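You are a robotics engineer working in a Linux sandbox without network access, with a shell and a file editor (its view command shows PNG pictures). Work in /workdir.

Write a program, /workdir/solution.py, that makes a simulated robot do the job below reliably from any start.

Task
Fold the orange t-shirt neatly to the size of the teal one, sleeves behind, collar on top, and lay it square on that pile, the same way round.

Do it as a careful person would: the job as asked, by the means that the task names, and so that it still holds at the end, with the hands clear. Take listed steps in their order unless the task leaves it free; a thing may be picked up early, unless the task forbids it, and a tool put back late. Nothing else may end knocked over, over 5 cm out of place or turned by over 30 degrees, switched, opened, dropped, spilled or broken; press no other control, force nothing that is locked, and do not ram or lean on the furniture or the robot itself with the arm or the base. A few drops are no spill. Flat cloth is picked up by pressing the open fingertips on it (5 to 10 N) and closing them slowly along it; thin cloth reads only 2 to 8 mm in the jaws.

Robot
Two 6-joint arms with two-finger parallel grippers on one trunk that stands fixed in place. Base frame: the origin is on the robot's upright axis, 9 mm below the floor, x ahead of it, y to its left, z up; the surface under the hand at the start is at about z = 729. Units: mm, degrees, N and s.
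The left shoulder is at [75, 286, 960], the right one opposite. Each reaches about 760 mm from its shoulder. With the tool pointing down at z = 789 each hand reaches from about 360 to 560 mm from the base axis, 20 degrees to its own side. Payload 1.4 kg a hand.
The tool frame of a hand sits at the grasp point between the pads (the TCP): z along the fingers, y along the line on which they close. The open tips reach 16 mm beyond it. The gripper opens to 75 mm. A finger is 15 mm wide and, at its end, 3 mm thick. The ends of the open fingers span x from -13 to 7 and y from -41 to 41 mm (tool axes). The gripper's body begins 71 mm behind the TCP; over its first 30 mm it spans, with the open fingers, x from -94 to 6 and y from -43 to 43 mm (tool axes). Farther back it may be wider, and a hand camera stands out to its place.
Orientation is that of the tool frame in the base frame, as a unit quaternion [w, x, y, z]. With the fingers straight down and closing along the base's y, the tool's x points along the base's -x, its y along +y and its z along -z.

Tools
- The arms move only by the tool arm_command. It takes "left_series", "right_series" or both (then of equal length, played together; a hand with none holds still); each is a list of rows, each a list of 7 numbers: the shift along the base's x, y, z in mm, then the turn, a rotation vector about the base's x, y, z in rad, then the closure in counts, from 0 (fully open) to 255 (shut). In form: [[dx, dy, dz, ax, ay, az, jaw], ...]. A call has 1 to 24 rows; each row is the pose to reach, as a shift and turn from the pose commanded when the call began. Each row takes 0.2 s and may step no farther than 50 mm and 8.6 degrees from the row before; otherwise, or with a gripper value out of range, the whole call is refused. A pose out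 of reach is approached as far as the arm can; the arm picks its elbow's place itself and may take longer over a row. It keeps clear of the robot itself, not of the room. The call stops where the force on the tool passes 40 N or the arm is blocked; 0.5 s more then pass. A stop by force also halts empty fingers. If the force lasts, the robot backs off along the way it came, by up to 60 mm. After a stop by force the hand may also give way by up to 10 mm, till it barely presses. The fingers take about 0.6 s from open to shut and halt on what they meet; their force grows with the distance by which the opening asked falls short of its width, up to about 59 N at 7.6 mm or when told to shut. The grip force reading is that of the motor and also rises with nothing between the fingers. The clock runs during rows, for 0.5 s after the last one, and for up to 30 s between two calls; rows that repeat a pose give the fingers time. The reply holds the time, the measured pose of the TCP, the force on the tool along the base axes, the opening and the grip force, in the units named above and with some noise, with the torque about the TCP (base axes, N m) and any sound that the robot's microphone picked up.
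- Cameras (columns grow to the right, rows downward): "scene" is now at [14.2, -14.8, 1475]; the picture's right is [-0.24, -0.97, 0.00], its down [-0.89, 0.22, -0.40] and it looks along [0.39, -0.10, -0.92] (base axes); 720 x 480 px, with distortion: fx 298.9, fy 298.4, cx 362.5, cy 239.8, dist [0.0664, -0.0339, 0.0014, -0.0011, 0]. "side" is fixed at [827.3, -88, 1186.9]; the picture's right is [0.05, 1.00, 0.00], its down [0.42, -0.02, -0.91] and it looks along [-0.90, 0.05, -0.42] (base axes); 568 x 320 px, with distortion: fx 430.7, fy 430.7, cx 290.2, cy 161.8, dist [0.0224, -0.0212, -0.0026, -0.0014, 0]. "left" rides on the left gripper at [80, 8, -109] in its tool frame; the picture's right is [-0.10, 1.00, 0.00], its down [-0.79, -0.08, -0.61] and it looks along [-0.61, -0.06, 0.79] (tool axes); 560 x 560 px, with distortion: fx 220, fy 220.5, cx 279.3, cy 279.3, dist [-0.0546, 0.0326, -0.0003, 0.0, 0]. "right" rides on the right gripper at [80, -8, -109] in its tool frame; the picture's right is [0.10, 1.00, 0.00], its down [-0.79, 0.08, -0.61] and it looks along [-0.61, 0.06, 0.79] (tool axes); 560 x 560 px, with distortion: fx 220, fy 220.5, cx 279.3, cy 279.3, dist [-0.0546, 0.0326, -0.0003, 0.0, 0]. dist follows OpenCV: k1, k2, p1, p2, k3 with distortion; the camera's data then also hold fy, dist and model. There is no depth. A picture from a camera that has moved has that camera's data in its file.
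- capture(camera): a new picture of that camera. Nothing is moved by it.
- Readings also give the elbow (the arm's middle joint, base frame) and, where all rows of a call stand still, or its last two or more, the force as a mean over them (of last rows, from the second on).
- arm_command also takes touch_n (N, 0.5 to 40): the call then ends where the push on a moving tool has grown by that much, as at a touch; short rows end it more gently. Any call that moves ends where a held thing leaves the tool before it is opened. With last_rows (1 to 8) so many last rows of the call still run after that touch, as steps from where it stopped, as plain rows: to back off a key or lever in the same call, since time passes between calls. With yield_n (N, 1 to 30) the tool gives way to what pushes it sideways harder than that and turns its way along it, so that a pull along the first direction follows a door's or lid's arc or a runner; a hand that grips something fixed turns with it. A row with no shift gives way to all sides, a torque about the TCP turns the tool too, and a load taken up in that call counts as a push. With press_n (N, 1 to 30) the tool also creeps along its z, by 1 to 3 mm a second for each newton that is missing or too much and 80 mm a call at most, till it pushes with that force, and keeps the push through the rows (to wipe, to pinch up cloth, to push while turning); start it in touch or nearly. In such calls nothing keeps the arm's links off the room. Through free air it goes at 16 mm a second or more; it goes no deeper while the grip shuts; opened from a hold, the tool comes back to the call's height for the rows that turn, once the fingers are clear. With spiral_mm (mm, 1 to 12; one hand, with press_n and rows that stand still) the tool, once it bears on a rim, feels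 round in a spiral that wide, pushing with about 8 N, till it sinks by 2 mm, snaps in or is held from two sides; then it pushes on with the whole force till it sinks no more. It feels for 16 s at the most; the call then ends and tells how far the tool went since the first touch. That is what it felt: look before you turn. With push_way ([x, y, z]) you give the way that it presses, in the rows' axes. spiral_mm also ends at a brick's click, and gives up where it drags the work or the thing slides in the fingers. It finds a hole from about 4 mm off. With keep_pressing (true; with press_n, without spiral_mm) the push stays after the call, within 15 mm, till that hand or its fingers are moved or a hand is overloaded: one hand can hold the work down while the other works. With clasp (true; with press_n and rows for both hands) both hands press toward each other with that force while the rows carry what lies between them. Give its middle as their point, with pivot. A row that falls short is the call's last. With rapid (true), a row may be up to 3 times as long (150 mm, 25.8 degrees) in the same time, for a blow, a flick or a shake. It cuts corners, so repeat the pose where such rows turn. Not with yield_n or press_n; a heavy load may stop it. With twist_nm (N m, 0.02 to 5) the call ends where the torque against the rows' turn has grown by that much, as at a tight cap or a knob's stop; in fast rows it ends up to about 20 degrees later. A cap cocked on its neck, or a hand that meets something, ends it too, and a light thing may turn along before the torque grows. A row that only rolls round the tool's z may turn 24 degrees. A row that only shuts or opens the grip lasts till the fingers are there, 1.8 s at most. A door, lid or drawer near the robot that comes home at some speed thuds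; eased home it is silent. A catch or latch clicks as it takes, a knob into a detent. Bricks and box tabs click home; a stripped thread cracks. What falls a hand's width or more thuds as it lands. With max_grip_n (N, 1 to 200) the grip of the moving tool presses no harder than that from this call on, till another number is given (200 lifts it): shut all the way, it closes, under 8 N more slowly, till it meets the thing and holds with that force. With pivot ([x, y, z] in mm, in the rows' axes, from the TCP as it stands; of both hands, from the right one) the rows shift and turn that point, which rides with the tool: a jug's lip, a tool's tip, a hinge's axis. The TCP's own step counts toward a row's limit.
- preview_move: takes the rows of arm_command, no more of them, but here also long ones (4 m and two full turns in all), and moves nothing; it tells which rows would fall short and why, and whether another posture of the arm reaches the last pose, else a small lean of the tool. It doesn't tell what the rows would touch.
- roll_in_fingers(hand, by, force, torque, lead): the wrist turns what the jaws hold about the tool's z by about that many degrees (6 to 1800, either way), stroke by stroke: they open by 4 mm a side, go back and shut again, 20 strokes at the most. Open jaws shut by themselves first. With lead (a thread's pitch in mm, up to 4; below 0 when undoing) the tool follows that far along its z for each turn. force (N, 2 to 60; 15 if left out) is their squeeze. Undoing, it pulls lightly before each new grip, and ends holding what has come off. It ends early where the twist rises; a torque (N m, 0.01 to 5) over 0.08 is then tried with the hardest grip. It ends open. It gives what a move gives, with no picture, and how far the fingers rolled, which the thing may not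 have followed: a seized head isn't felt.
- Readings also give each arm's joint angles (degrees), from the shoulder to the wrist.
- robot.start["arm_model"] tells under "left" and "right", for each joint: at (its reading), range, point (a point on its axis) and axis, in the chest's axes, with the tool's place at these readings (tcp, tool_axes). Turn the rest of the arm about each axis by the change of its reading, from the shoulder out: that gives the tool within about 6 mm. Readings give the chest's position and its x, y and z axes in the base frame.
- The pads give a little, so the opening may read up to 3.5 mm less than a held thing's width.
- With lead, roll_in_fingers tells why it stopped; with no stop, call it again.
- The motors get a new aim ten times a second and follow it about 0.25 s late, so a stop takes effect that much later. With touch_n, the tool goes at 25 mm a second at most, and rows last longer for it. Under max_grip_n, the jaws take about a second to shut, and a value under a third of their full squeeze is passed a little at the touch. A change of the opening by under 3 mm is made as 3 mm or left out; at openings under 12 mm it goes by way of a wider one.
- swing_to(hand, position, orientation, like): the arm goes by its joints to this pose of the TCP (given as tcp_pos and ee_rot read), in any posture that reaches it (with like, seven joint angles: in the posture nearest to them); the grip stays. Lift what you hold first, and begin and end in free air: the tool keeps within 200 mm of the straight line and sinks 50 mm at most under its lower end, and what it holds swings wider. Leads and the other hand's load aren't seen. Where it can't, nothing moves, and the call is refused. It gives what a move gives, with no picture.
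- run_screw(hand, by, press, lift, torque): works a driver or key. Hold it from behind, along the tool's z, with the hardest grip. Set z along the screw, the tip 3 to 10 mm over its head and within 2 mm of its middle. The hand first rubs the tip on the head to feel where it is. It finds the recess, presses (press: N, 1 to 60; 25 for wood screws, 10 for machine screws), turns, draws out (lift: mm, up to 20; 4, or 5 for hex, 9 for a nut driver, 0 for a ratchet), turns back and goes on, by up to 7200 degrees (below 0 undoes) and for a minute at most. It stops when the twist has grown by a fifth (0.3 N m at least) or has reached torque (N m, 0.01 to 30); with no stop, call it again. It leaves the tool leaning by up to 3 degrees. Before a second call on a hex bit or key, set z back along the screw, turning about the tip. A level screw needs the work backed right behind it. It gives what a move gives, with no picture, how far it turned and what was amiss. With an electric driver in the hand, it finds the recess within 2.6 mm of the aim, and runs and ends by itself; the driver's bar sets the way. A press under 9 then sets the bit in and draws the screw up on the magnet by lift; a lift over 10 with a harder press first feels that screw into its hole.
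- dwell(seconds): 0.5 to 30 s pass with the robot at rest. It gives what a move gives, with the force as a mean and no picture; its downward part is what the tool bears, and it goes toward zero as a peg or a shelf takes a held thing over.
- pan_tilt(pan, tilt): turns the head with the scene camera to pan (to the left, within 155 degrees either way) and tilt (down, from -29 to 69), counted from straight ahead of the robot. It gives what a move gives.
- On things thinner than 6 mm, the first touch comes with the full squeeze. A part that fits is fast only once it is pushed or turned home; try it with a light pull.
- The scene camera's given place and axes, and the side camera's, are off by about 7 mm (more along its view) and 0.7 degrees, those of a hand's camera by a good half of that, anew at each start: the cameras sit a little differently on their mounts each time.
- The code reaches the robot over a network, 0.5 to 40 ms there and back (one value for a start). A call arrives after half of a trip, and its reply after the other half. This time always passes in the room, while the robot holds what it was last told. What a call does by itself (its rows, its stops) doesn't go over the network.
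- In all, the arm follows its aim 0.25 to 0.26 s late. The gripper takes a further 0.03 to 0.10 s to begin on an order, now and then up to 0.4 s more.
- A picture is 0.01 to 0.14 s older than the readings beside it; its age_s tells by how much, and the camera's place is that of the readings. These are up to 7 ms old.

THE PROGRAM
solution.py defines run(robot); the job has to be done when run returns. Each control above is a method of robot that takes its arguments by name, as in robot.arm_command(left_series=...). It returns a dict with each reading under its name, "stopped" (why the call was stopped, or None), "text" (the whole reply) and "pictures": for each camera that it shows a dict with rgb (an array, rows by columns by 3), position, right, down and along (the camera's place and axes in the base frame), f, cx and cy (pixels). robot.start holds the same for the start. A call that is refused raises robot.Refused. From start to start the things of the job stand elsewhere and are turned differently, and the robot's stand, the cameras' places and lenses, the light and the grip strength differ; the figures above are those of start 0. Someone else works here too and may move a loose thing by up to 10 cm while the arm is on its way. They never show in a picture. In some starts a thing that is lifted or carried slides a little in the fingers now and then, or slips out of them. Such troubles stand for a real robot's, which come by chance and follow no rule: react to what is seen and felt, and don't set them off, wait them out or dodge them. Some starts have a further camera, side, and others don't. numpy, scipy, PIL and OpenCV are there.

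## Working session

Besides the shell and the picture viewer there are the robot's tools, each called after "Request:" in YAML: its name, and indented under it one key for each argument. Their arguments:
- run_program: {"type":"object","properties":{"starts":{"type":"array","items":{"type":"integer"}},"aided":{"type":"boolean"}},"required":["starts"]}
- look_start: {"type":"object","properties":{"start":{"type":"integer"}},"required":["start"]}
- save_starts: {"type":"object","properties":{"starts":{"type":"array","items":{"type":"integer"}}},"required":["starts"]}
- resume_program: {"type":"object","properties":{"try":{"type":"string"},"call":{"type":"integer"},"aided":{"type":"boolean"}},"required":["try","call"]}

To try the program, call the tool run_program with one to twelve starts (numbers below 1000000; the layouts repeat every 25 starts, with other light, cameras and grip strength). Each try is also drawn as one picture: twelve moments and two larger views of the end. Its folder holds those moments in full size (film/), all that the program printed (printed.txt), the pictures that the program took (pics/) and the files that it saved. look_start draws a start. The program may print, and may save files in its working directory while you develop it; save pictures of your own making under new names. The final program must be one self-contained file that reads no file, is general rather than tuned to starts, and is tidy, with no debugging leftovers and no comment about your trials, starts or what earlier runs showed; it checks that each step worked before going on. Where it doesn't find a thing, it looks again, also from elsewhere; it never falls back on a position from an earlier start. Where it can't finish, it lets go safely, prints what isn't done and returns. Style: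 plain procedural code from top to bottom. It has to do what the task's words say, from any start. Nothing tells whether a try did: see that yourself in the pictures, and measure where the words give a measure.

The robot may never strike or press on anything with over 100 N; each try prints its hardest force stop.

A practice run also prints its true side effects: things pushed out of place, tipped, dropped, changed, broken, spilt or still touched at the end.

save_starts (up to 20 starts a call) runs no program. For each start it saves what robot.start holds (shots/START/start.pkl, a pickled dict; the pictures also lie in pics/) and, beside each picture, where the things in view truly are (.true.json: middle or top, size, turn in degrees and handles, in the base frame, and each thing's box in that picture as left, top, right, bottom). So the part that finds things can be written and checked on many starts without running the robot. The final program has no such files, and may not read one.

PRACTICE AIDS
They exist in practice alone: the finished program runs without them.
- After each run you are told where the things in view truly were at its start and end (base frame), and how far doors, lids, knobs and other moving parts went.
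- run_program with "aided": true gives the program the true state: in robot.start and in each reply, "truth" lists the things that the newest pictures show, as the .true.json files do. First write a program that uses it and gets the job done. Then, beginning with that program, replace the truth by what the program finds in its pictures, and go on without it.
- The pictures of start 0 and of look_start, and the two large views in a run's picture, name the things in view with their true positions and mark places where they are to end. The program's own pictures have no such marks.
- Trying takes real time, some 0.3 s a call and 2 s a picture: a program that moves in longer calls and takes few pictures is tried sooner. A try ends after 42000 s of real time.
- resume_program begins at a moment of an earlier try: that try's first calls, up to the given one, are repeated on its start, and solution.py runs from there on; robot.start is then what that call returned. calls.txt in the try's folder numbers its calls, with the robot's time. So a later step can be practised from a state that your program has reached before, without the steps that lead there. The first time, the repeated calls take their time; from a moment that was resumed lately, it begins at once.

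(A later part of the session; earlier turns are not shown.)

```bash
cd /workdir/dev && wc -l [a-f]_*.py && cat f_run.py
```

```text
  232 a_motion.py
  280 b_vision.py
  255 c_hands.py
  267 d_steps.py
  308 e_fold.py
  382 f_run.py
 1724 total


# ---------------------------------------------------------------- moving the pile
# Where it is in the way or hard to get at, the pile is slid aside for a while. job["home"] is where it belongs.

SLIDE_LAG, TURN_LAG = 10.0, 5.0  # by which a thing that is slid trails the hand's command
PILE_MARKS = every([-35, 0, 35], [-50, -25, 0, 30, 70])  # where the pile may be pressed to slide it
SAFE_STROKE = np.array([38.0, 65.0])  # how far from its middle the fingers may get if it doesn't follow


def pose_miss(pose, goal):
    return np.r_[local(pose[:2], goal), wrap(pose[2] - goal[2])]


def shifted(pose, point):
    return np.r_[placed(point, pose), pose[2]]


def slide_poses(start, goal, count):
    """Poses from the start to a little beyond the goal."""
    shift, turn = goal[:2] - start[:2], wrap(goal[2] - start[2])
    beyond = goal + at(unit(shift) * min(SLIDE_LAG, np.linalg.norm(shift)), np.clip(turn, -TURN_LAG, TURN_LAG))
    return np.array([between(start, beyond, share) for share in np.linspace(0, 1, count)])


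def overhang_of(job, pose):
    """How far a folded shirt at this pose comes into the last centimetre of the table, or beyond it."""
    return over(outside_box(placed(FOLDED_SHAPE, pose), job["table"], TABLE_SIZE).max() + 10)


def off_track(job, places, goal):
    """How far places are from the ground that the pile crosses on its way to this pose."""
    return np.min([outside_box(places, pose, PILE_SIZE) for pose in slide_poses(job["pile"], goal, 7)], 0)


def plan_pile_stroke(job, goal, push):
    """The cost of sliding the uncovered pile toward a pose, the hand with the point that it presses, and the poses.

    Where fingers that slipped off the pile would hit the table, the stroke ends before they could.
    """
    pile, choices = job["pile"], []
    if min(reach_of(hand, pile[:2]) for hand in HANDS) > 630:
        goal = shifted(pile, (0, -100))
    shift = local(goal[:2], pile)
    for hand, mark in itertools.product(HANDS, PILE_MARKS):
        share, ends = 1.0, placed(mark, np.array([pile, goal]))
        if max(push * give_of(hand, place)[2] for place in ends) > PILE_HEIGHT - 12:
            share = min(1.0, *(over(SAFE_STROKE - np.sign(shift) * mark) / (abs(shift) + 1)))
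        poses = slide_poses(pile, between(pile, goal, share), 5)
        cost = (max(pressing_cost(job, hand, place).min() + 2 * over(reach_of(hand, place), 620)
                    for place in placed(mark, poses[::4]))
                + np.linalg.norm(mark - 30 * unit(shift)) / 3 + 2 * abs(mark @ way(heading(shift) + 90)))
        choices.append((cost - min(share * np.linalg.norm(shift), 150) - 3 * min(share * np.linalg.norm(shift), 40),
                        {hand: mark}, poses))
    return cheapest(choices)


def slide_pile(job, goal, tolerance):
    """Slides the uncovered pile to a pose, stroke by stroke, pressing harder if it doesn't follow."""
    push = 1.8
    for _ in range(9):
        if np.all(abs(pose_miss(job["pile"], goal)) < tolerance) or push > 2.7:
            return
        cost, marks, poses = plan_pile_stroke(job, goal, push)
        if cost > 2 * OUT_OF_REACH:
            return
        print("PLAN pile", job["pile"], poses[-1], int(cost), marks)
        slide(job, marks, poses, -6, push)
        job["pile"], job["plans"] = poses[-1], None
        job["pile"] = see_pile(job)[0]
        if np.linalg.norm(job["pile"][:2] - poses[0, :2]) < np.linalg.norm(job["pile"][:2] - poses[-1, :2]):
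            push += 0.4


def make_room(job):
    """Slides the pile away from where both hands work, if it leaves them too little room."""
    crowding = choose_collar_lay(job, HANDS)[0]
    if crowding < 345:
        return
    if shut_hands(job):
        let_go(job, shut_hands(job))
    outline, _ = see_shirt(job)
    work = choose_collar_lay(dict(job, pile=np.zeros(3), plans=None), HANDS)[3]
    choices = [(crowding, job["pile"])]
    for hand in HANDS:
        goals = []
        for spot in every(np.arange(260, 686, 25), SIDE[hand] * np.arange(100, 651, 25)):
            goal, reach = at(spot, job["pile"][2]), reach_of(hand, spot)
            brush = over(-off_track(job, outline[::4], goal).min())
            if 280 < reach < 615 and overhang_of(job, goal) == 0 and brush < 50:
                effort = 100 + np.linalg.norm(spot - job["home"][:2]) / 2 + over(reach, 570) + 3 * brush
                goals.append((effort + 2 * over(330, abs(spot[1] - work[1])), effort, goal))
        choices += [(choose_collar_lay(dict(job, pile=goal, plans=None), HANDS)[0] + effort, goal)
                    for _, effort, goal in sorted(goals, key=lambda entry: entry[0])[:9:3]]
    slide_pile(job, cheapest(choices)[1], (30, 30, 20))


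def resting_pose(job):
    """Where the pile is left: at home, but a little farther out if the shirt on it would brush the shelf."""
    corners = placed(every([-1, 1], [-1, 1]) * PILE_SIZE / 2, job["home"])
    return job["home"] + [np.clip(SHELF_HALF[0] - corners[:, 0].min(), 0, 30), 0, 0]


def plan_push(job, pile):
    """The cost, the hand, its places and its orientation for pushing the pile from this pose to where it is left.

    The open fingers push one edge with their flat side, or lean until their sloping side stands upright.
    """
    goal, choices = resting_pose(job), []
    need = local(goal[:2], pile)
    run = abs(need).max()
    normal, turn = np.sign(need) * (abs(need) == run), np.clip(wrap(goal[2] - pile[2]), -0.12 * run, 0.12 * run)
    depth = abs(normal) @ PILE_SIZE / 2
    edge = np.clip(depth * (normal - need / run) + 2 * turn * normal[::-1] * [-1, 1], -45, 45) - (depth + 4) * normal
    start, end = placed(edge, pile), placed(edge, np.r_[goal[:2], pile[2] + turn])
    inward = pile[2] + heading(normal[::-1])
    off_course = abs(wrap(GRIP_YAWS - inward - turn))
    awry = 6 * np.minimum(off_course + abs(GRIP_LEANS - 45), 180 - off_course + abs(GRIP_LEANS + 5))
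    for hand, short in itertools.product(HANDS, (0, 10, 20, 30)):
        places = np.r_[[start - 30 * way(inward)], np.linspace(start, end - min(short, run / 2) * way(inward), 4)]
        cost = awry + np.max([strain(dict(job, pile=goal), hand, above(job, place, 14), GRIP_ROTS) for place in places], 0) / 2
        choices.append((cost.min() + 3 * short, hand, places, GRIP_ROTS[cost.argmin()]))
    return cheapest(choices)


def push_home(job):
    """Pushes the pile, with the shirt on it, back to where it belongs."""
    for _ in range(4):
        if at_home(job, 38):
            return
        cost, hand, places, rot = plan_push(job, job["pile"])
        print("PLAN push", job["pile"], pose_miss(job["pile"], job["home"]), int(cost), hand)
        if cost > 2 * OUT_OF_REACH:
            return
        clear = places[-1] + places[0] - places[1]
        route = [(places[0], 55)] + [(place, 15) for place in (*places, clear)] + [(clear, 55)]
        if hover(job, {hand: (places[0], rot)}, 75):
            done = carry(job, {hand: [(above(job, *point), rot) for point in route]}, [40, 12, 10, 10, 10, 10, 15, 25])
            job["pile"] = job["pile"] + at((places[-1] if done else tip_of(job["aim"][hand])[:2]) - places[1], 0)
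        let_go(job, [hand], 75)
        job["pile"] = find_covered_pile(job, look(job))


def at_home(job, tolerance=48):
    miss = pose_miss(job["pile"], job["home"])
    return np.linalg.norm(miss[:2]) < tolerance and abs(miss[2]) < 28


# ---------------------------------------------------------------- stacking
# The folded shirt keeps its shape when it is drawn by one side, near the fold, along the line from its middle.

FOLDED_SIZE = np.array([187.0, 217.0])
BESIDE_PILE = np.array([228.0, 150.0])  # where it starts, on the pile's left (side 1) or, mirrored, on its right
DRAW_GRIP = np.array([-75.0, -50.0])
DRAW_ROUTE = [(0.03, 50), (0.14, 92), (0.3, 112), (0.45, 124), (0.58, 130), (0.7, 130), (0.82, 120), (0.91, 100),
              (1, 66)]  # share of the way, height
STRETCH = np.array([8.0, 11.0])  # how far the cloth spreads out beyond the pinch once it is let go
TUG_ROUTE = [(0.15, 80), (0.7, 86), (1, 66)]
ON_PILE = PILE_HEIGHT + 10
FOLDED_MARK = (0, -25)  # where the folded shirt is pressed to slide it
PATS = np.r_[every([-45, -15, 15, 45], [-74]), every([45, 15, -15, -45], [-92])]


def measure_folded(job, collar, height):
    """The pose and size of the folded shirt whose collar points about this way, and how far anything sticks out."""
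    outline, picture = see_shirt(job, height)
    edge = outline[~behind_shelf(picture, outline, job["table_z"] + height)][::3]
    shape = (FOLDED_SHAPE - FOLDED_SHAPE.min(0)) / np.ptp(FOLDED_SHAPE, axis=0) - 0.5
    doubt = 12 if 3 * len(edge) > 0.9 * len(outline) else 1.5

    def misses(guess):
        return np.r_[distance_to(local(edge, guess), shape * guess[3:]), 20 * over(abs(guess[2] - collar), 35),
                     (guess[3:] - FOLDED_SIZE) / doubt]

    fits = [least_squares(misses, np.r_[outline.mean(0), collar + turn, FOLDED_SIZE], loss="soft_l1", f_scale=3, max_nfev=40)
            for turn in (-25, 0, 25)]
    best = min(fits, key=lambda fit: fit.cost).x
    return best[:3], best[3:], outside_box(outline, best, best[3:]).max()


def measure_on_pile(job):
    """The same for the shirt that lies on the pile. Also notes where the pile is now."""
    job["pile"] = find_covered_pile(job, look(job))
    folded, size, jut = measure_folded(job, job["pile"][2], ON_PILE)
    print("PLAN top %.0f %.0f %.0f" % (*size, jut), job["pile"], pose_miss(folded, job["pile"]))
    return folded, size, jut


def slide_folded(job, start, goal):
    """Slides the folded shirt round the pile toward the goal, as far as one hand can. Gives its heading."""
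    poses = slide_poses(start, goal, 13)
    first, last = local(poses[[0, -1], :2], job["pile"])
    radii = np.linspace(np.linalg.norm(first), np.linalg.norm(last), len(poses))
    points = radii[:, None] * way(heading(first) + np.linspace(0, wrap(heading(last) - heading(first)), len(poses)))
    outward = points - np.clip(points, -PILE_SIZE / 2, PILE_SIZE / 2)
    points += over(125, np.linalg.norm(outward, axis=-1, keepdims=True)) * unit(outward)
    limit = np.divide(TABLE_SIZE, 2) - 110
    poses[1:, :2] = placed(np.clip(local(placed(points[1:], job["pile"]), job["table"]), -limit, limit), job["table"])
    _, hand, count = cheapest((pressing_rots(job, hand, FOLDED_MARK, poses[:count])[0] - 12 * count, hand, count)
                              for hand in HANDS for count in (13, 9, 5))
    slide(job, {hand: FOLDED_MARK}, poses[:count])
    return poses[count - 1, 2]


def waiting_pose(job, start, berth):
    """The pose nearest to this one at which the folded shirt is out of the pile's way to its berth."""
    spots = every(np.arange(260, 701, 20), np.arange(-600, 601, 20))
    room = np.minimum(off_track(job, spots, berth) - 20, free_room(job, spots))
    cost = (np.linalg.norm(spots - start[:2], axis=-1) + 20 * over(150, room)
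            + np.min([reach_cost(hand, spots) for hand in HANDS], 0))
    return at(spots[cost.argmin()], start[2])


def draw_grip(job, hand, point, folded):
    """The cost and the orientation of a pinch at this point of the folded shirt's side, the outer finger lower."""
    side, start, end = -np.sign(point[0]), placed(point, folded), placed(point, job["pile"])
    cost = 3 * pressing_cost(job, hand, start) + abs(wrap(2 * (GRIP_YAWS - folded[2] + side * 15))) / 2
    for share, height in DRAW_ROUTE[-3::2]:
        cost += strain(job, hand, above(job, start + share * (end - start), height), GRIP_ROTS) / 2
    return (cost.min() + 3 * over(260, end[0]),
            turned(at(way(folded[2] - side * 15), 0), side * 10) @ GRIP_ROTS[cost.argmin()])


def plan_draw(job):
    """Where the pile best stands for the folded shirt to be drawn onto it, and by which hand and from which side."""
    home, choices = resting_pose(job), []
    roomy_side = np.sign(local(job["table"][:2], home)[0])
    for shift in range(-200, 241, 40):
        berth = shifted(home, (0, shift))
        effort = shift and 40 + max(0.2 * shift, -0.5 * shift) + plan_push(job, berth)[0] + 8 * overhang_of(job, berth)
        for hand, side in itertools.product(HANDS, (1, -1)):
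            start = shifted(berth, BESIDE_PILE * [side, 1])
            cost = (draw_grip(dict(job, pile=berth), hand, DRAW_GRIP * [side, 1], start)[0] + 8 * overhang_of(job, start)
                    + min(pressing_cost(job, slider, placed(FOLDED_MARK, start)).min() for slider in HANDS) / 2
                    + over(reach_of(hand, berth[:2]), 560))
            choices.append((cost + effort + 300 * (side != roomy_side), berth, hand, side))
    return cheapest(choices)[1:]


def draw_onto_pile(job, folded, size, hand, side, profile):
    """Pinches the shirt's side through all layers and draws it square onto the pile. False if the pinch missed."""
    pile, point, misses = job["pile"], (DRAW_GRIP - (size - FOLDED_SIZE) / 2) * [side, 1], job["misses"]
    place, rot = placed(point, folded), draw_grip(job, hand, point, folded)[1]
    if not pinch(job, {hand: (place, rot)}, 60 if misses else 56):
        return False
    if job["reply"][hand + "_grip_width"] < 5.5 and misses < 2:
        job["misses"] = misses + 1
        let_go(job, [hand], 56)
        return False
    start, rots = local(place, pile), {hand: turned(UP, wrap(pile[2] - folded[2]) / 2 - 3 * side) @ rot}
    end = point + STRETCH * [side, 1] * (profile is DRAW_ROUTE)
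    points = [start + share * (end - start) for share, _ in profile]
    route = [(*step, height + sag_of(hand, placed(step, pile))) for step, (_, height) in zip(points, profile)]
    if follow(job, pile, {hand: route}, rots, [9] * len(route)):
        short = end - local(tip_of(measured(job, hand))[:2], pile)
        print("PLAN short", short)
        follow(job, pile, {hand: [(*(end + short * over(1 - 6 / np.linalg.norm(short))), ON_PILE)]}, rots, [9])
    let_go(job, [hand], 50)
    return True


def pat_down(job):
    """Presses the fold flat with the open fingertips, where a hand can get at it."""
    pile = job["pile"]
    askew = abs(wrap(2 * (GRIP_YAWS - pile[2]))) / 2
    choices = []
    for hand in HANDS:
        places = [place for place in placed(PATS, pile) if (pressing_cost(job, hand, place) + askew).min() < 60 and place[0] > 215]
        cost = sum(pressing_cost(job, hand, place) - 200 for place in places) + 4 * askew
        choices.append((cost.min(), hand, places, GRIP_ROTS[cost.argmin()]))
    _, hand, places, rot = cheapest(choices)
    if places:
        if hover(job, {hand: (places[0], rot)}, 75):
            carry(job, {hand: [(above(job, place, height), rot) for place in places for height in (100, 60, 40, 40, 100)]},
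                  [40, 20, 8, 8, 25] * len(places))
        let_go(job, [hand], 75)


def square_up(job, hand, side):
    """Draws the shirt on if it fell short on the pile, and pats it down."""
    for _ in range(2):
        folded, size, _ = measure_on_pile(job)
        short = local(folded[:2], job["pile"]) @ unit(BESIDE_PILE * [side, 1])
        if short < 11 or outside_box(placed(DRAW_GRIP * [side, 1], folded), job["pile"], PILE_SIZE) > -15:
            break
        draw_onto_pile(job, folded, size, hand, side, TUG_ROUTE)
    pat_down(job)


def lay_on_pile(job, collar):
    """Brings the folded shirt beside the pile and from there on top of it. False if it isn't neat enough for that."""
    berth, hand, side = plan_draw(job)
    berthed = False
    for attempt in range(10):
        folded, size, jut = measure_folded(job, collar, 12)
        if np.any(abs(size - PILE_SIZE) > 30) or jut > 20:
            print("PLAN packet %.0f %.0f %.0f" % (*size, jut), folded)
            break
        if not berthed and off_track(job, placed(FOLDED_SHAPE, folded), berth).min() > 10:
            slide_pile(job, berth, (20, 20, 10))
            berthed = True
        start = shifted(job["pile"] if berthed else berth, BESIDE_PILE * [side, 1])
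        print("PLAN packet %.0f %.0f %.0f" % (*size, jut), folded, pose_miss(folded, start), hand, side)
        if not berthed:
            collar = slide_folded(job, folded, waiting_pose(job, start, berth))
        elif np.any(abs(pose_miss(folded, start)) / [25, 25, 6] > max(1, attempt / 3)):
            collar = slide_folded(job, folded, start)
        elif draw_onto_pile(job, folded, size, hand, side, DRAW_ROUTE):
            square_up(job, hand, side)
            return True
    return False


def lies_neatly(job):
    """Whether the shirt lies square on the pile, the size of the others, with nothing sticking out."""
    folded, size, jut = measure_on_pile(job)
    miss, excess = abs(pose_miss(folded, job["pile"])), size - PILE_SIZE
    return (max(*(miss[:2] + abs(excess) / 2), *abs(excess)) < 22 and max(miss[:2] + excess / 2) < 18
            and miss[2] < 7 and jut < 15)


def take_off_pile(job):
    """Puts the shirt, which lies badly on the pile, back on the table."""
    for _ in range(4):
        if not shut_hands(job):
            draw_nearer(job, see_shirt(job, ON_PILE)[0])


# ---------------------------------------------------------------- the job

PATIENCE = 380.0  # seconds after which no new attempt is begun


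def fold_and_stack(job):
    """One attempt, from the shirt as it lies. Gives what is still not done, or None."""
    hold = take_by_hem(job)
    collar_lay = hold and lay_collar(job, *hold)
    side_lay = collar_lay and fold_first_side(job, hold[0], *collar_lay)
    if not side_lay:
        return "the t-shirt is not folded"
    collar = fold_second_side(job, *side_lay)
    if collar is None:
        return "the t-shirt's sides are not folded"
    collar = fold_in_half(job, collar)
    if collar is None:
        return "the t-shirt is not folded in half"
    if not lay_on_pile(job, collar):
        make_room(job)
        return "the t-shirt is not on the pile"
    if lies_neatly(job) or job["reply"]["clock"] > PATIENCE:
        push_home(job)
        if lies_neatly(job):
            return None
    if job["reply"]["clock"] < PATIENCE:
        take_off_pile(job)
        make_room(job)
    return "the t-shirt does not lie neatly on the pile"


def run(robot):
    job = {"robot": robot, "reply": robot.start, "adrift": set(), "camera_fix": np.zeros(6), "head": None,
           "table_z": 729.0, "pile": None, "down": None, "keepers": [], "plans": None, "misses": 0}
    job["aim"] = {hand: (*measured(job, hand), 75) for hand in HANDS}
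    try:
        park(job)
        survey(job)
        make_room(job)
        undone = fold_and_stack(job)
        while undone and job["reply"]["clock"] < PATIENCE:
            undone = fold_and_stack(job)
        if shut_hands(job):
            let_go(job, shut_hands(job))
        if undone and not at_home(job) and depth_in(see_shirt(job)[0], job["pile"][:2]) < -100:
            slide_pile(job, job["home"], (20, 20, 10))
        if not at_home(job):
            print("Not done: the pile is not back in its place.")
    except (LookupError, robot.Refused) as trouble:
        undone = f"the t-shirt is not on the pile ({trouble})"
        if shut_hands(job):
            set_down(job)
            let_go(job, HANDS)
    print(f"Not done: {undone}." if undone else "The t-shirt lies folded on the pile.")
```

```bash
cd /workdir/dev && diff bak/r70/f_run.py f_run.py | head -400
```

```text
6c6,8
< SLIDE_LAG = 15.0  # by which it trails the hand's command
---
> SLIDE_LAG, TURN_LAG = 10.0, 5.0  # by which a thing that is slid trails the hand's command
> PILE_MARKS = every([-35, 0, 35], [-50, -25, 0, 30, 70])  # where the pile may be pressed to slide it
> SAFE_STROKE = np.array([38.0, 65.0])  # how far from its middle the fingers may get if it doesn't follow
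16a19,25
> def slide_poses(start, goal, count):
>     """Poses from the start to a little beyond the goal."""
>     shift, turn = goal[:2] - start[:2], wrap(goal[2] - start[2])
>     beyond = goal + at(unit(shift) * min(SLIDE_LAG, np.linalg.norm(shift)), np.clip(turn, -TURN_LAG, TURN_LAG))
>     return np.array([between(start, beyond, share) for share in np.linspace(0, 1, count)])
> 
> 
22,31c31,54
< def plan_pile_slide(job, goal):
<     """The cost of sliding the uncovered pile to a pose, the hand and the point that it presses, and the poses on the way."""
<     pile, shift = job["pile"], goal[:2] - job["pile"][:2]
<     beyond = goal + at(unit(shift) * min(SLIDE_LAG, np.linalg.norm(shift)), 0)
<     poses = np.array([between(pile, beyond, share) for share in np.linspace(0, 1, 7)])
<     leading, choices = 30 * unit(local(goal[:2], pile)), []
<     for hand, mark in itertools.product(HANDS, (leading, 2 * leading, (leading[0], -30), (0, 70), (0, -70))):
<         reach = np.linalg.norm(placed(mark, poses) - BASE[hand][:2], axis=-1).max()
<         cost = pressing_rots(job, hand, mark, poses)[0] + np.linalg.norm(mark - leading) + 2 * over(reach, 620)
<         choices.append((cost, {hand: mark}, poses))
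---
> def off_track(job, places, goal):
>     """How far places are from the ground that the pile crosses on its way to this pose."""
>     return np.min([outside_box(places, pose, PILE_SIZE) for pose in slide_poses(job["pile"], goal, 7)], 0)
> 
> 
> def plan_pile_stroke(job, goal, push):
>     """The cost of sliding the uncovered pile toward a pose, the hand with the point that it presses, and the poses.
> 
>     Where fingers that slipped off the pile would hit the table, the stroke ends before they could.
>     """
>     pile, choices = job["pile"], []
>     if min(reach_of(hand, pile[:2]) for hand in HANDS) > 630:
>         goal = shifted(pile, (0, -100))
>     shift = local(goal[:2], pile)
>     for hand, mark in itertools.product(HANDS, PILE_MARKS):
>         share, ends = 1.0, placed(mark, np.array([pile, goal]))
>         if max(push * give_of(hand, place)[2] for place in ends) > PILE_HEIGHT - 12:
>             share = min(1.0, *(over(SAFE_STROKE - np.sign(shift) * mark) / (abs(shift) + 1)))
>         poses = slide_poses(pile, between(pile, goal, share), 5)
>         cost = (max(pressing_cost(job, hand, place).min() + 2 * over(reach_of(hand, place), 620)
>                     for place in placed(mark, poses[::4]))
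>                 + np.linalg.norm(mark - 30 * unit(shift)) / 3 + 2 * abs(mark @ way(heading(shift) + 90)))
>         choices.append((cost - min(share * np.linalg.norm(shift), 150) - 3 * min(share * np.linalg.norm(shift), 40),
>                         {hand: mark}, poses))
36,38c59,62
<     for _ in range(3):
<         cost, marks, poses = plan_pile_slide(job, goal)
<         if np.all(abs(pose_miss(job["pile"], goal)) < tolerance) or cost > 2 * OUT_OF_REACH:
---
>     """Slides the uncovered pile to a pose, stroke by stroke, pressing harder if it doesn't follow."""
>     push = 1.8
>     for _ in range(9):
>         if np.all(abs(pose_miss(job["pile"], goal)) < tolerance) or push > 2.7:
40,42c64,69
<         print("PLAN pile", job["pile"], goal, int(cost), marks)
<         slide(job, marks, poses, -3, 1.5)
<         job["pile"], job["plans"] = goal, None
---
>         cost, marks, poses = plan_pile_stroke(job, goal, push)
>         if cost > 2 * OUT_OF_REACH:
>             return
>         print("PLAN pile", job["pile"], poses[-1], int(cost), marks)
>         slide(job, marks, poses, -6, push)
>         job["pile"], job["plans"] = poses[-1], None
43a71,72
>         if np.linalg.norm(job["pile"][:2] - poses[0, :2]) < np.linalg.norm(job["pile"][:2] - poses[-1, :2]):
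>             push += 0.4
54,65c83,95
<     pile, goals = job["pile"], {}
<     for angle in range(0, 360, 15):
<         for distance in range(40, 321, 40):
<             goal = pile + at(distance * way(angle), 0)
<             reach = min(np.linalg.norm(goal[:2] - BASE[hand][:2]) for hand in HANDS)
<             if overhang_of(job, goal) > 0 or outside_box(outline, goal, PILE_SIZE).min() < 0 or goal[0] < 250 or reach > 640:
<                 break
<             if 280 < reach < 610:
<                 goals[angle] = goal, 150 + 0.3 * distance + over(reach, 550)
<     farthest_off = sorted(goals.values(), key=lambda entry: -np.linalg.norm(entry[0][:2] - job["table"][:2]))[:6]
<     choices = [(choose_collar_lay(dict(job, pile=goal, plans=None), HANDS)[0] + effort, goal) for goal, effort in farthest_off]
<     slide_pile(job, cheapest([(crowding, pile)] + choices)[1], (45, 45, 25))
---
>     work = choose_collar_lay(dict(job, pile=np.zeros(3), plans=None), HANDS)[3]
>     choices = [(crowding, job["pile"])]
>     for hand in HANDS:
>         goals = []
>         for spot in every(np.arange(260, 686, 25), SIDE[hand] * np.arange(100, 651, 25)):
>             goal, reach = at(spot, job["pile"][2]), reach_of(hand, spot)
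>             brush = over(-off_track(job, outline[::4], goal).min())
>             if 280 < reach < 615 and overhang_of(job, goal) == 0 and brush < 50:
>                 effort = 100 + np.linalg.norm(spot - job["home"][:2]) / 2 + over(reach, 570) + 3 * brush
>                 goals.append((effort + 2 * over(330, abs(spot[1] - work[1])), effort, goal))
>         choices += [(choose_collar_lay(dict(job, pile=goal, plans=None), HANDS)[0] + effort, goal)
>                     for _, effort, goal in sorted(goals, key=lambda entry: entry[0])[:9:3]]
>     slide_pile(job, cheapest(choices)[1], (30, 30, 20))
124c154
< DRAW_GRIP = np.array([-75.0, -54.0])
---
> DRAW_GRIP = np.array([-75.0, -50.0])
127c157
< STRETCH = np.array([9.0, 6.0])  # how far the cloth spreads out beyond the pinch once it is let go
---
> STRETCH = np.array([8.0, 11.0])  # how far the cloth spreads out beyond the pinch once it is let go
131c161
< PATS = [(-45, -80), (-15, -80), (15, -80), (45, -80)]
---
> PATS = np.r_[every([-45, -15, 15, 45], [-74]), every([45, 15, -15, -45], [-92])]
161,162c191,192
<     poses = np.array([between(start, goal, share) for share in np.linspace(0, 1, 13)])
<     first, last = (local(pose[:2], job["pile"])[::-1] for pose in (start, goal))
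---
>     poses = slide_poses(start, goal, 13)
>     first, last = local(poses[[0, -1], :2], job["pile"])
164c194
<     points = radii[:, None] * way(np.linspace(heading(first), heading(last), len(poses)))[:, ::-1]
---
>     points = radii[:, None] * way(heading(first) + np.linspace(0, wrap(heading(last) - heading(first)), len(poses)))
166,167c196,198
<     points += over(130, np.linalg.norm(outward, axis=-1, keepdims=True)) * unit(outward)
<     poses[1:, :2] = placed(points[1:], job["pile"])
---
>     points += over(125, np.linalg.norm(outward, axis=-1, keepdims=True)) * unit(outward)
>     limit = np.divide(TABLE_SIZE, 2) - 110
>     poses[1:, :2] = placed(np.clip(local(placed(points[1:], job["pile"]), job["table"]), -limit, limit), job["table"])
173a205,213
> def waiting_pose(job, start, berth):
>     """The pose nearest to this one at which the folded shirt is out of the pile's way to its berth."""
>     spots = every(np.arange(260, 701, 20), np.arange(-600, 601, 20))
>     room = np.minimum(off_track(job, spots, berth) - 20, free_room(job, spots))
>     cost = (np.linalg.norm(spots - start[:2], axis=-1) + 20 * over(150, room)
>             + np.min([reach_cost(hand, spots) for hand in HANDS], 0))
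>     return at(spots[cost.argmin()], start[2])
> 
> 
195c235
<                     + over(np.linalg.norm(berth[:2] - BASE[hand][:2]), 560))
---
>                     + over(reach_of(hand, berth[:2]), 560))
202c242
<     pile, point, misses = job["pile"], np.array([side * (18 - size[0] / 2), DRAW_GRIP[1]]), job["misses"]
---
>     pile, point, misses = job["pile"], (DRAW_GRIP - (size - FOLDED_SIZE) / 2) * [side, 1], job["misses"]
210c250
<     start, rots = local(place, pile), {hand: turned(UP, pile[2] - folded[2]) @ rot}
---
>     start, rots = local(place, pile), {hand: turned(UP, wrap(pile[2] - folded[2]) / 2 - 3 * side) @ rot}
256c296
<         if np.any(abs(size - PILE_SIZE) > 32) or jut > 20:
---
>         if np.any(abs(size - PILE_SIZE) > 30) or jut > 20:
259,261c299
<         in_the_way = any(outside_box(placed(FOLDED_SHAPE, folded), between(job["pile"], berth, share), PILE_SIZE).min() < 20
<                          for share in (0.3, 0.6, 1))
<         if not berthed and (attempt > 2 or not in_the_way):
---
>         if not berthed and off_track(job, placed(FOLDED_SHAPE, folded), berth).min() > 10:
266c304,306
<         if not berthed or (np.any(abs(pose_miss(folded, start)) > [25, 25, 5]) and attempt < 5):
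---
>         if not berthed:
>             collar = slide_folded(job, folded, waiting_pose(job, start, berth))
>         elif np.any(abs(pose_miss(folded, start)) / [25, 25, 6] > max(1, attempt / 3)):
278,279c318,319
<     return (max(*(miss[:2] + abs(excess) / 2), *abs(excess)) < 24 and miss[2] < 8
<             and max(jut, *(miss[:2] + excess / 2)) < 15)
---
>     return (max(*(miss[:2] + abs(excess) / 2), *abs(excess)) < 22 and max(miss[:2] + excess / 2) < 18
>             and miss[2] < 7 and jut < 15)
```

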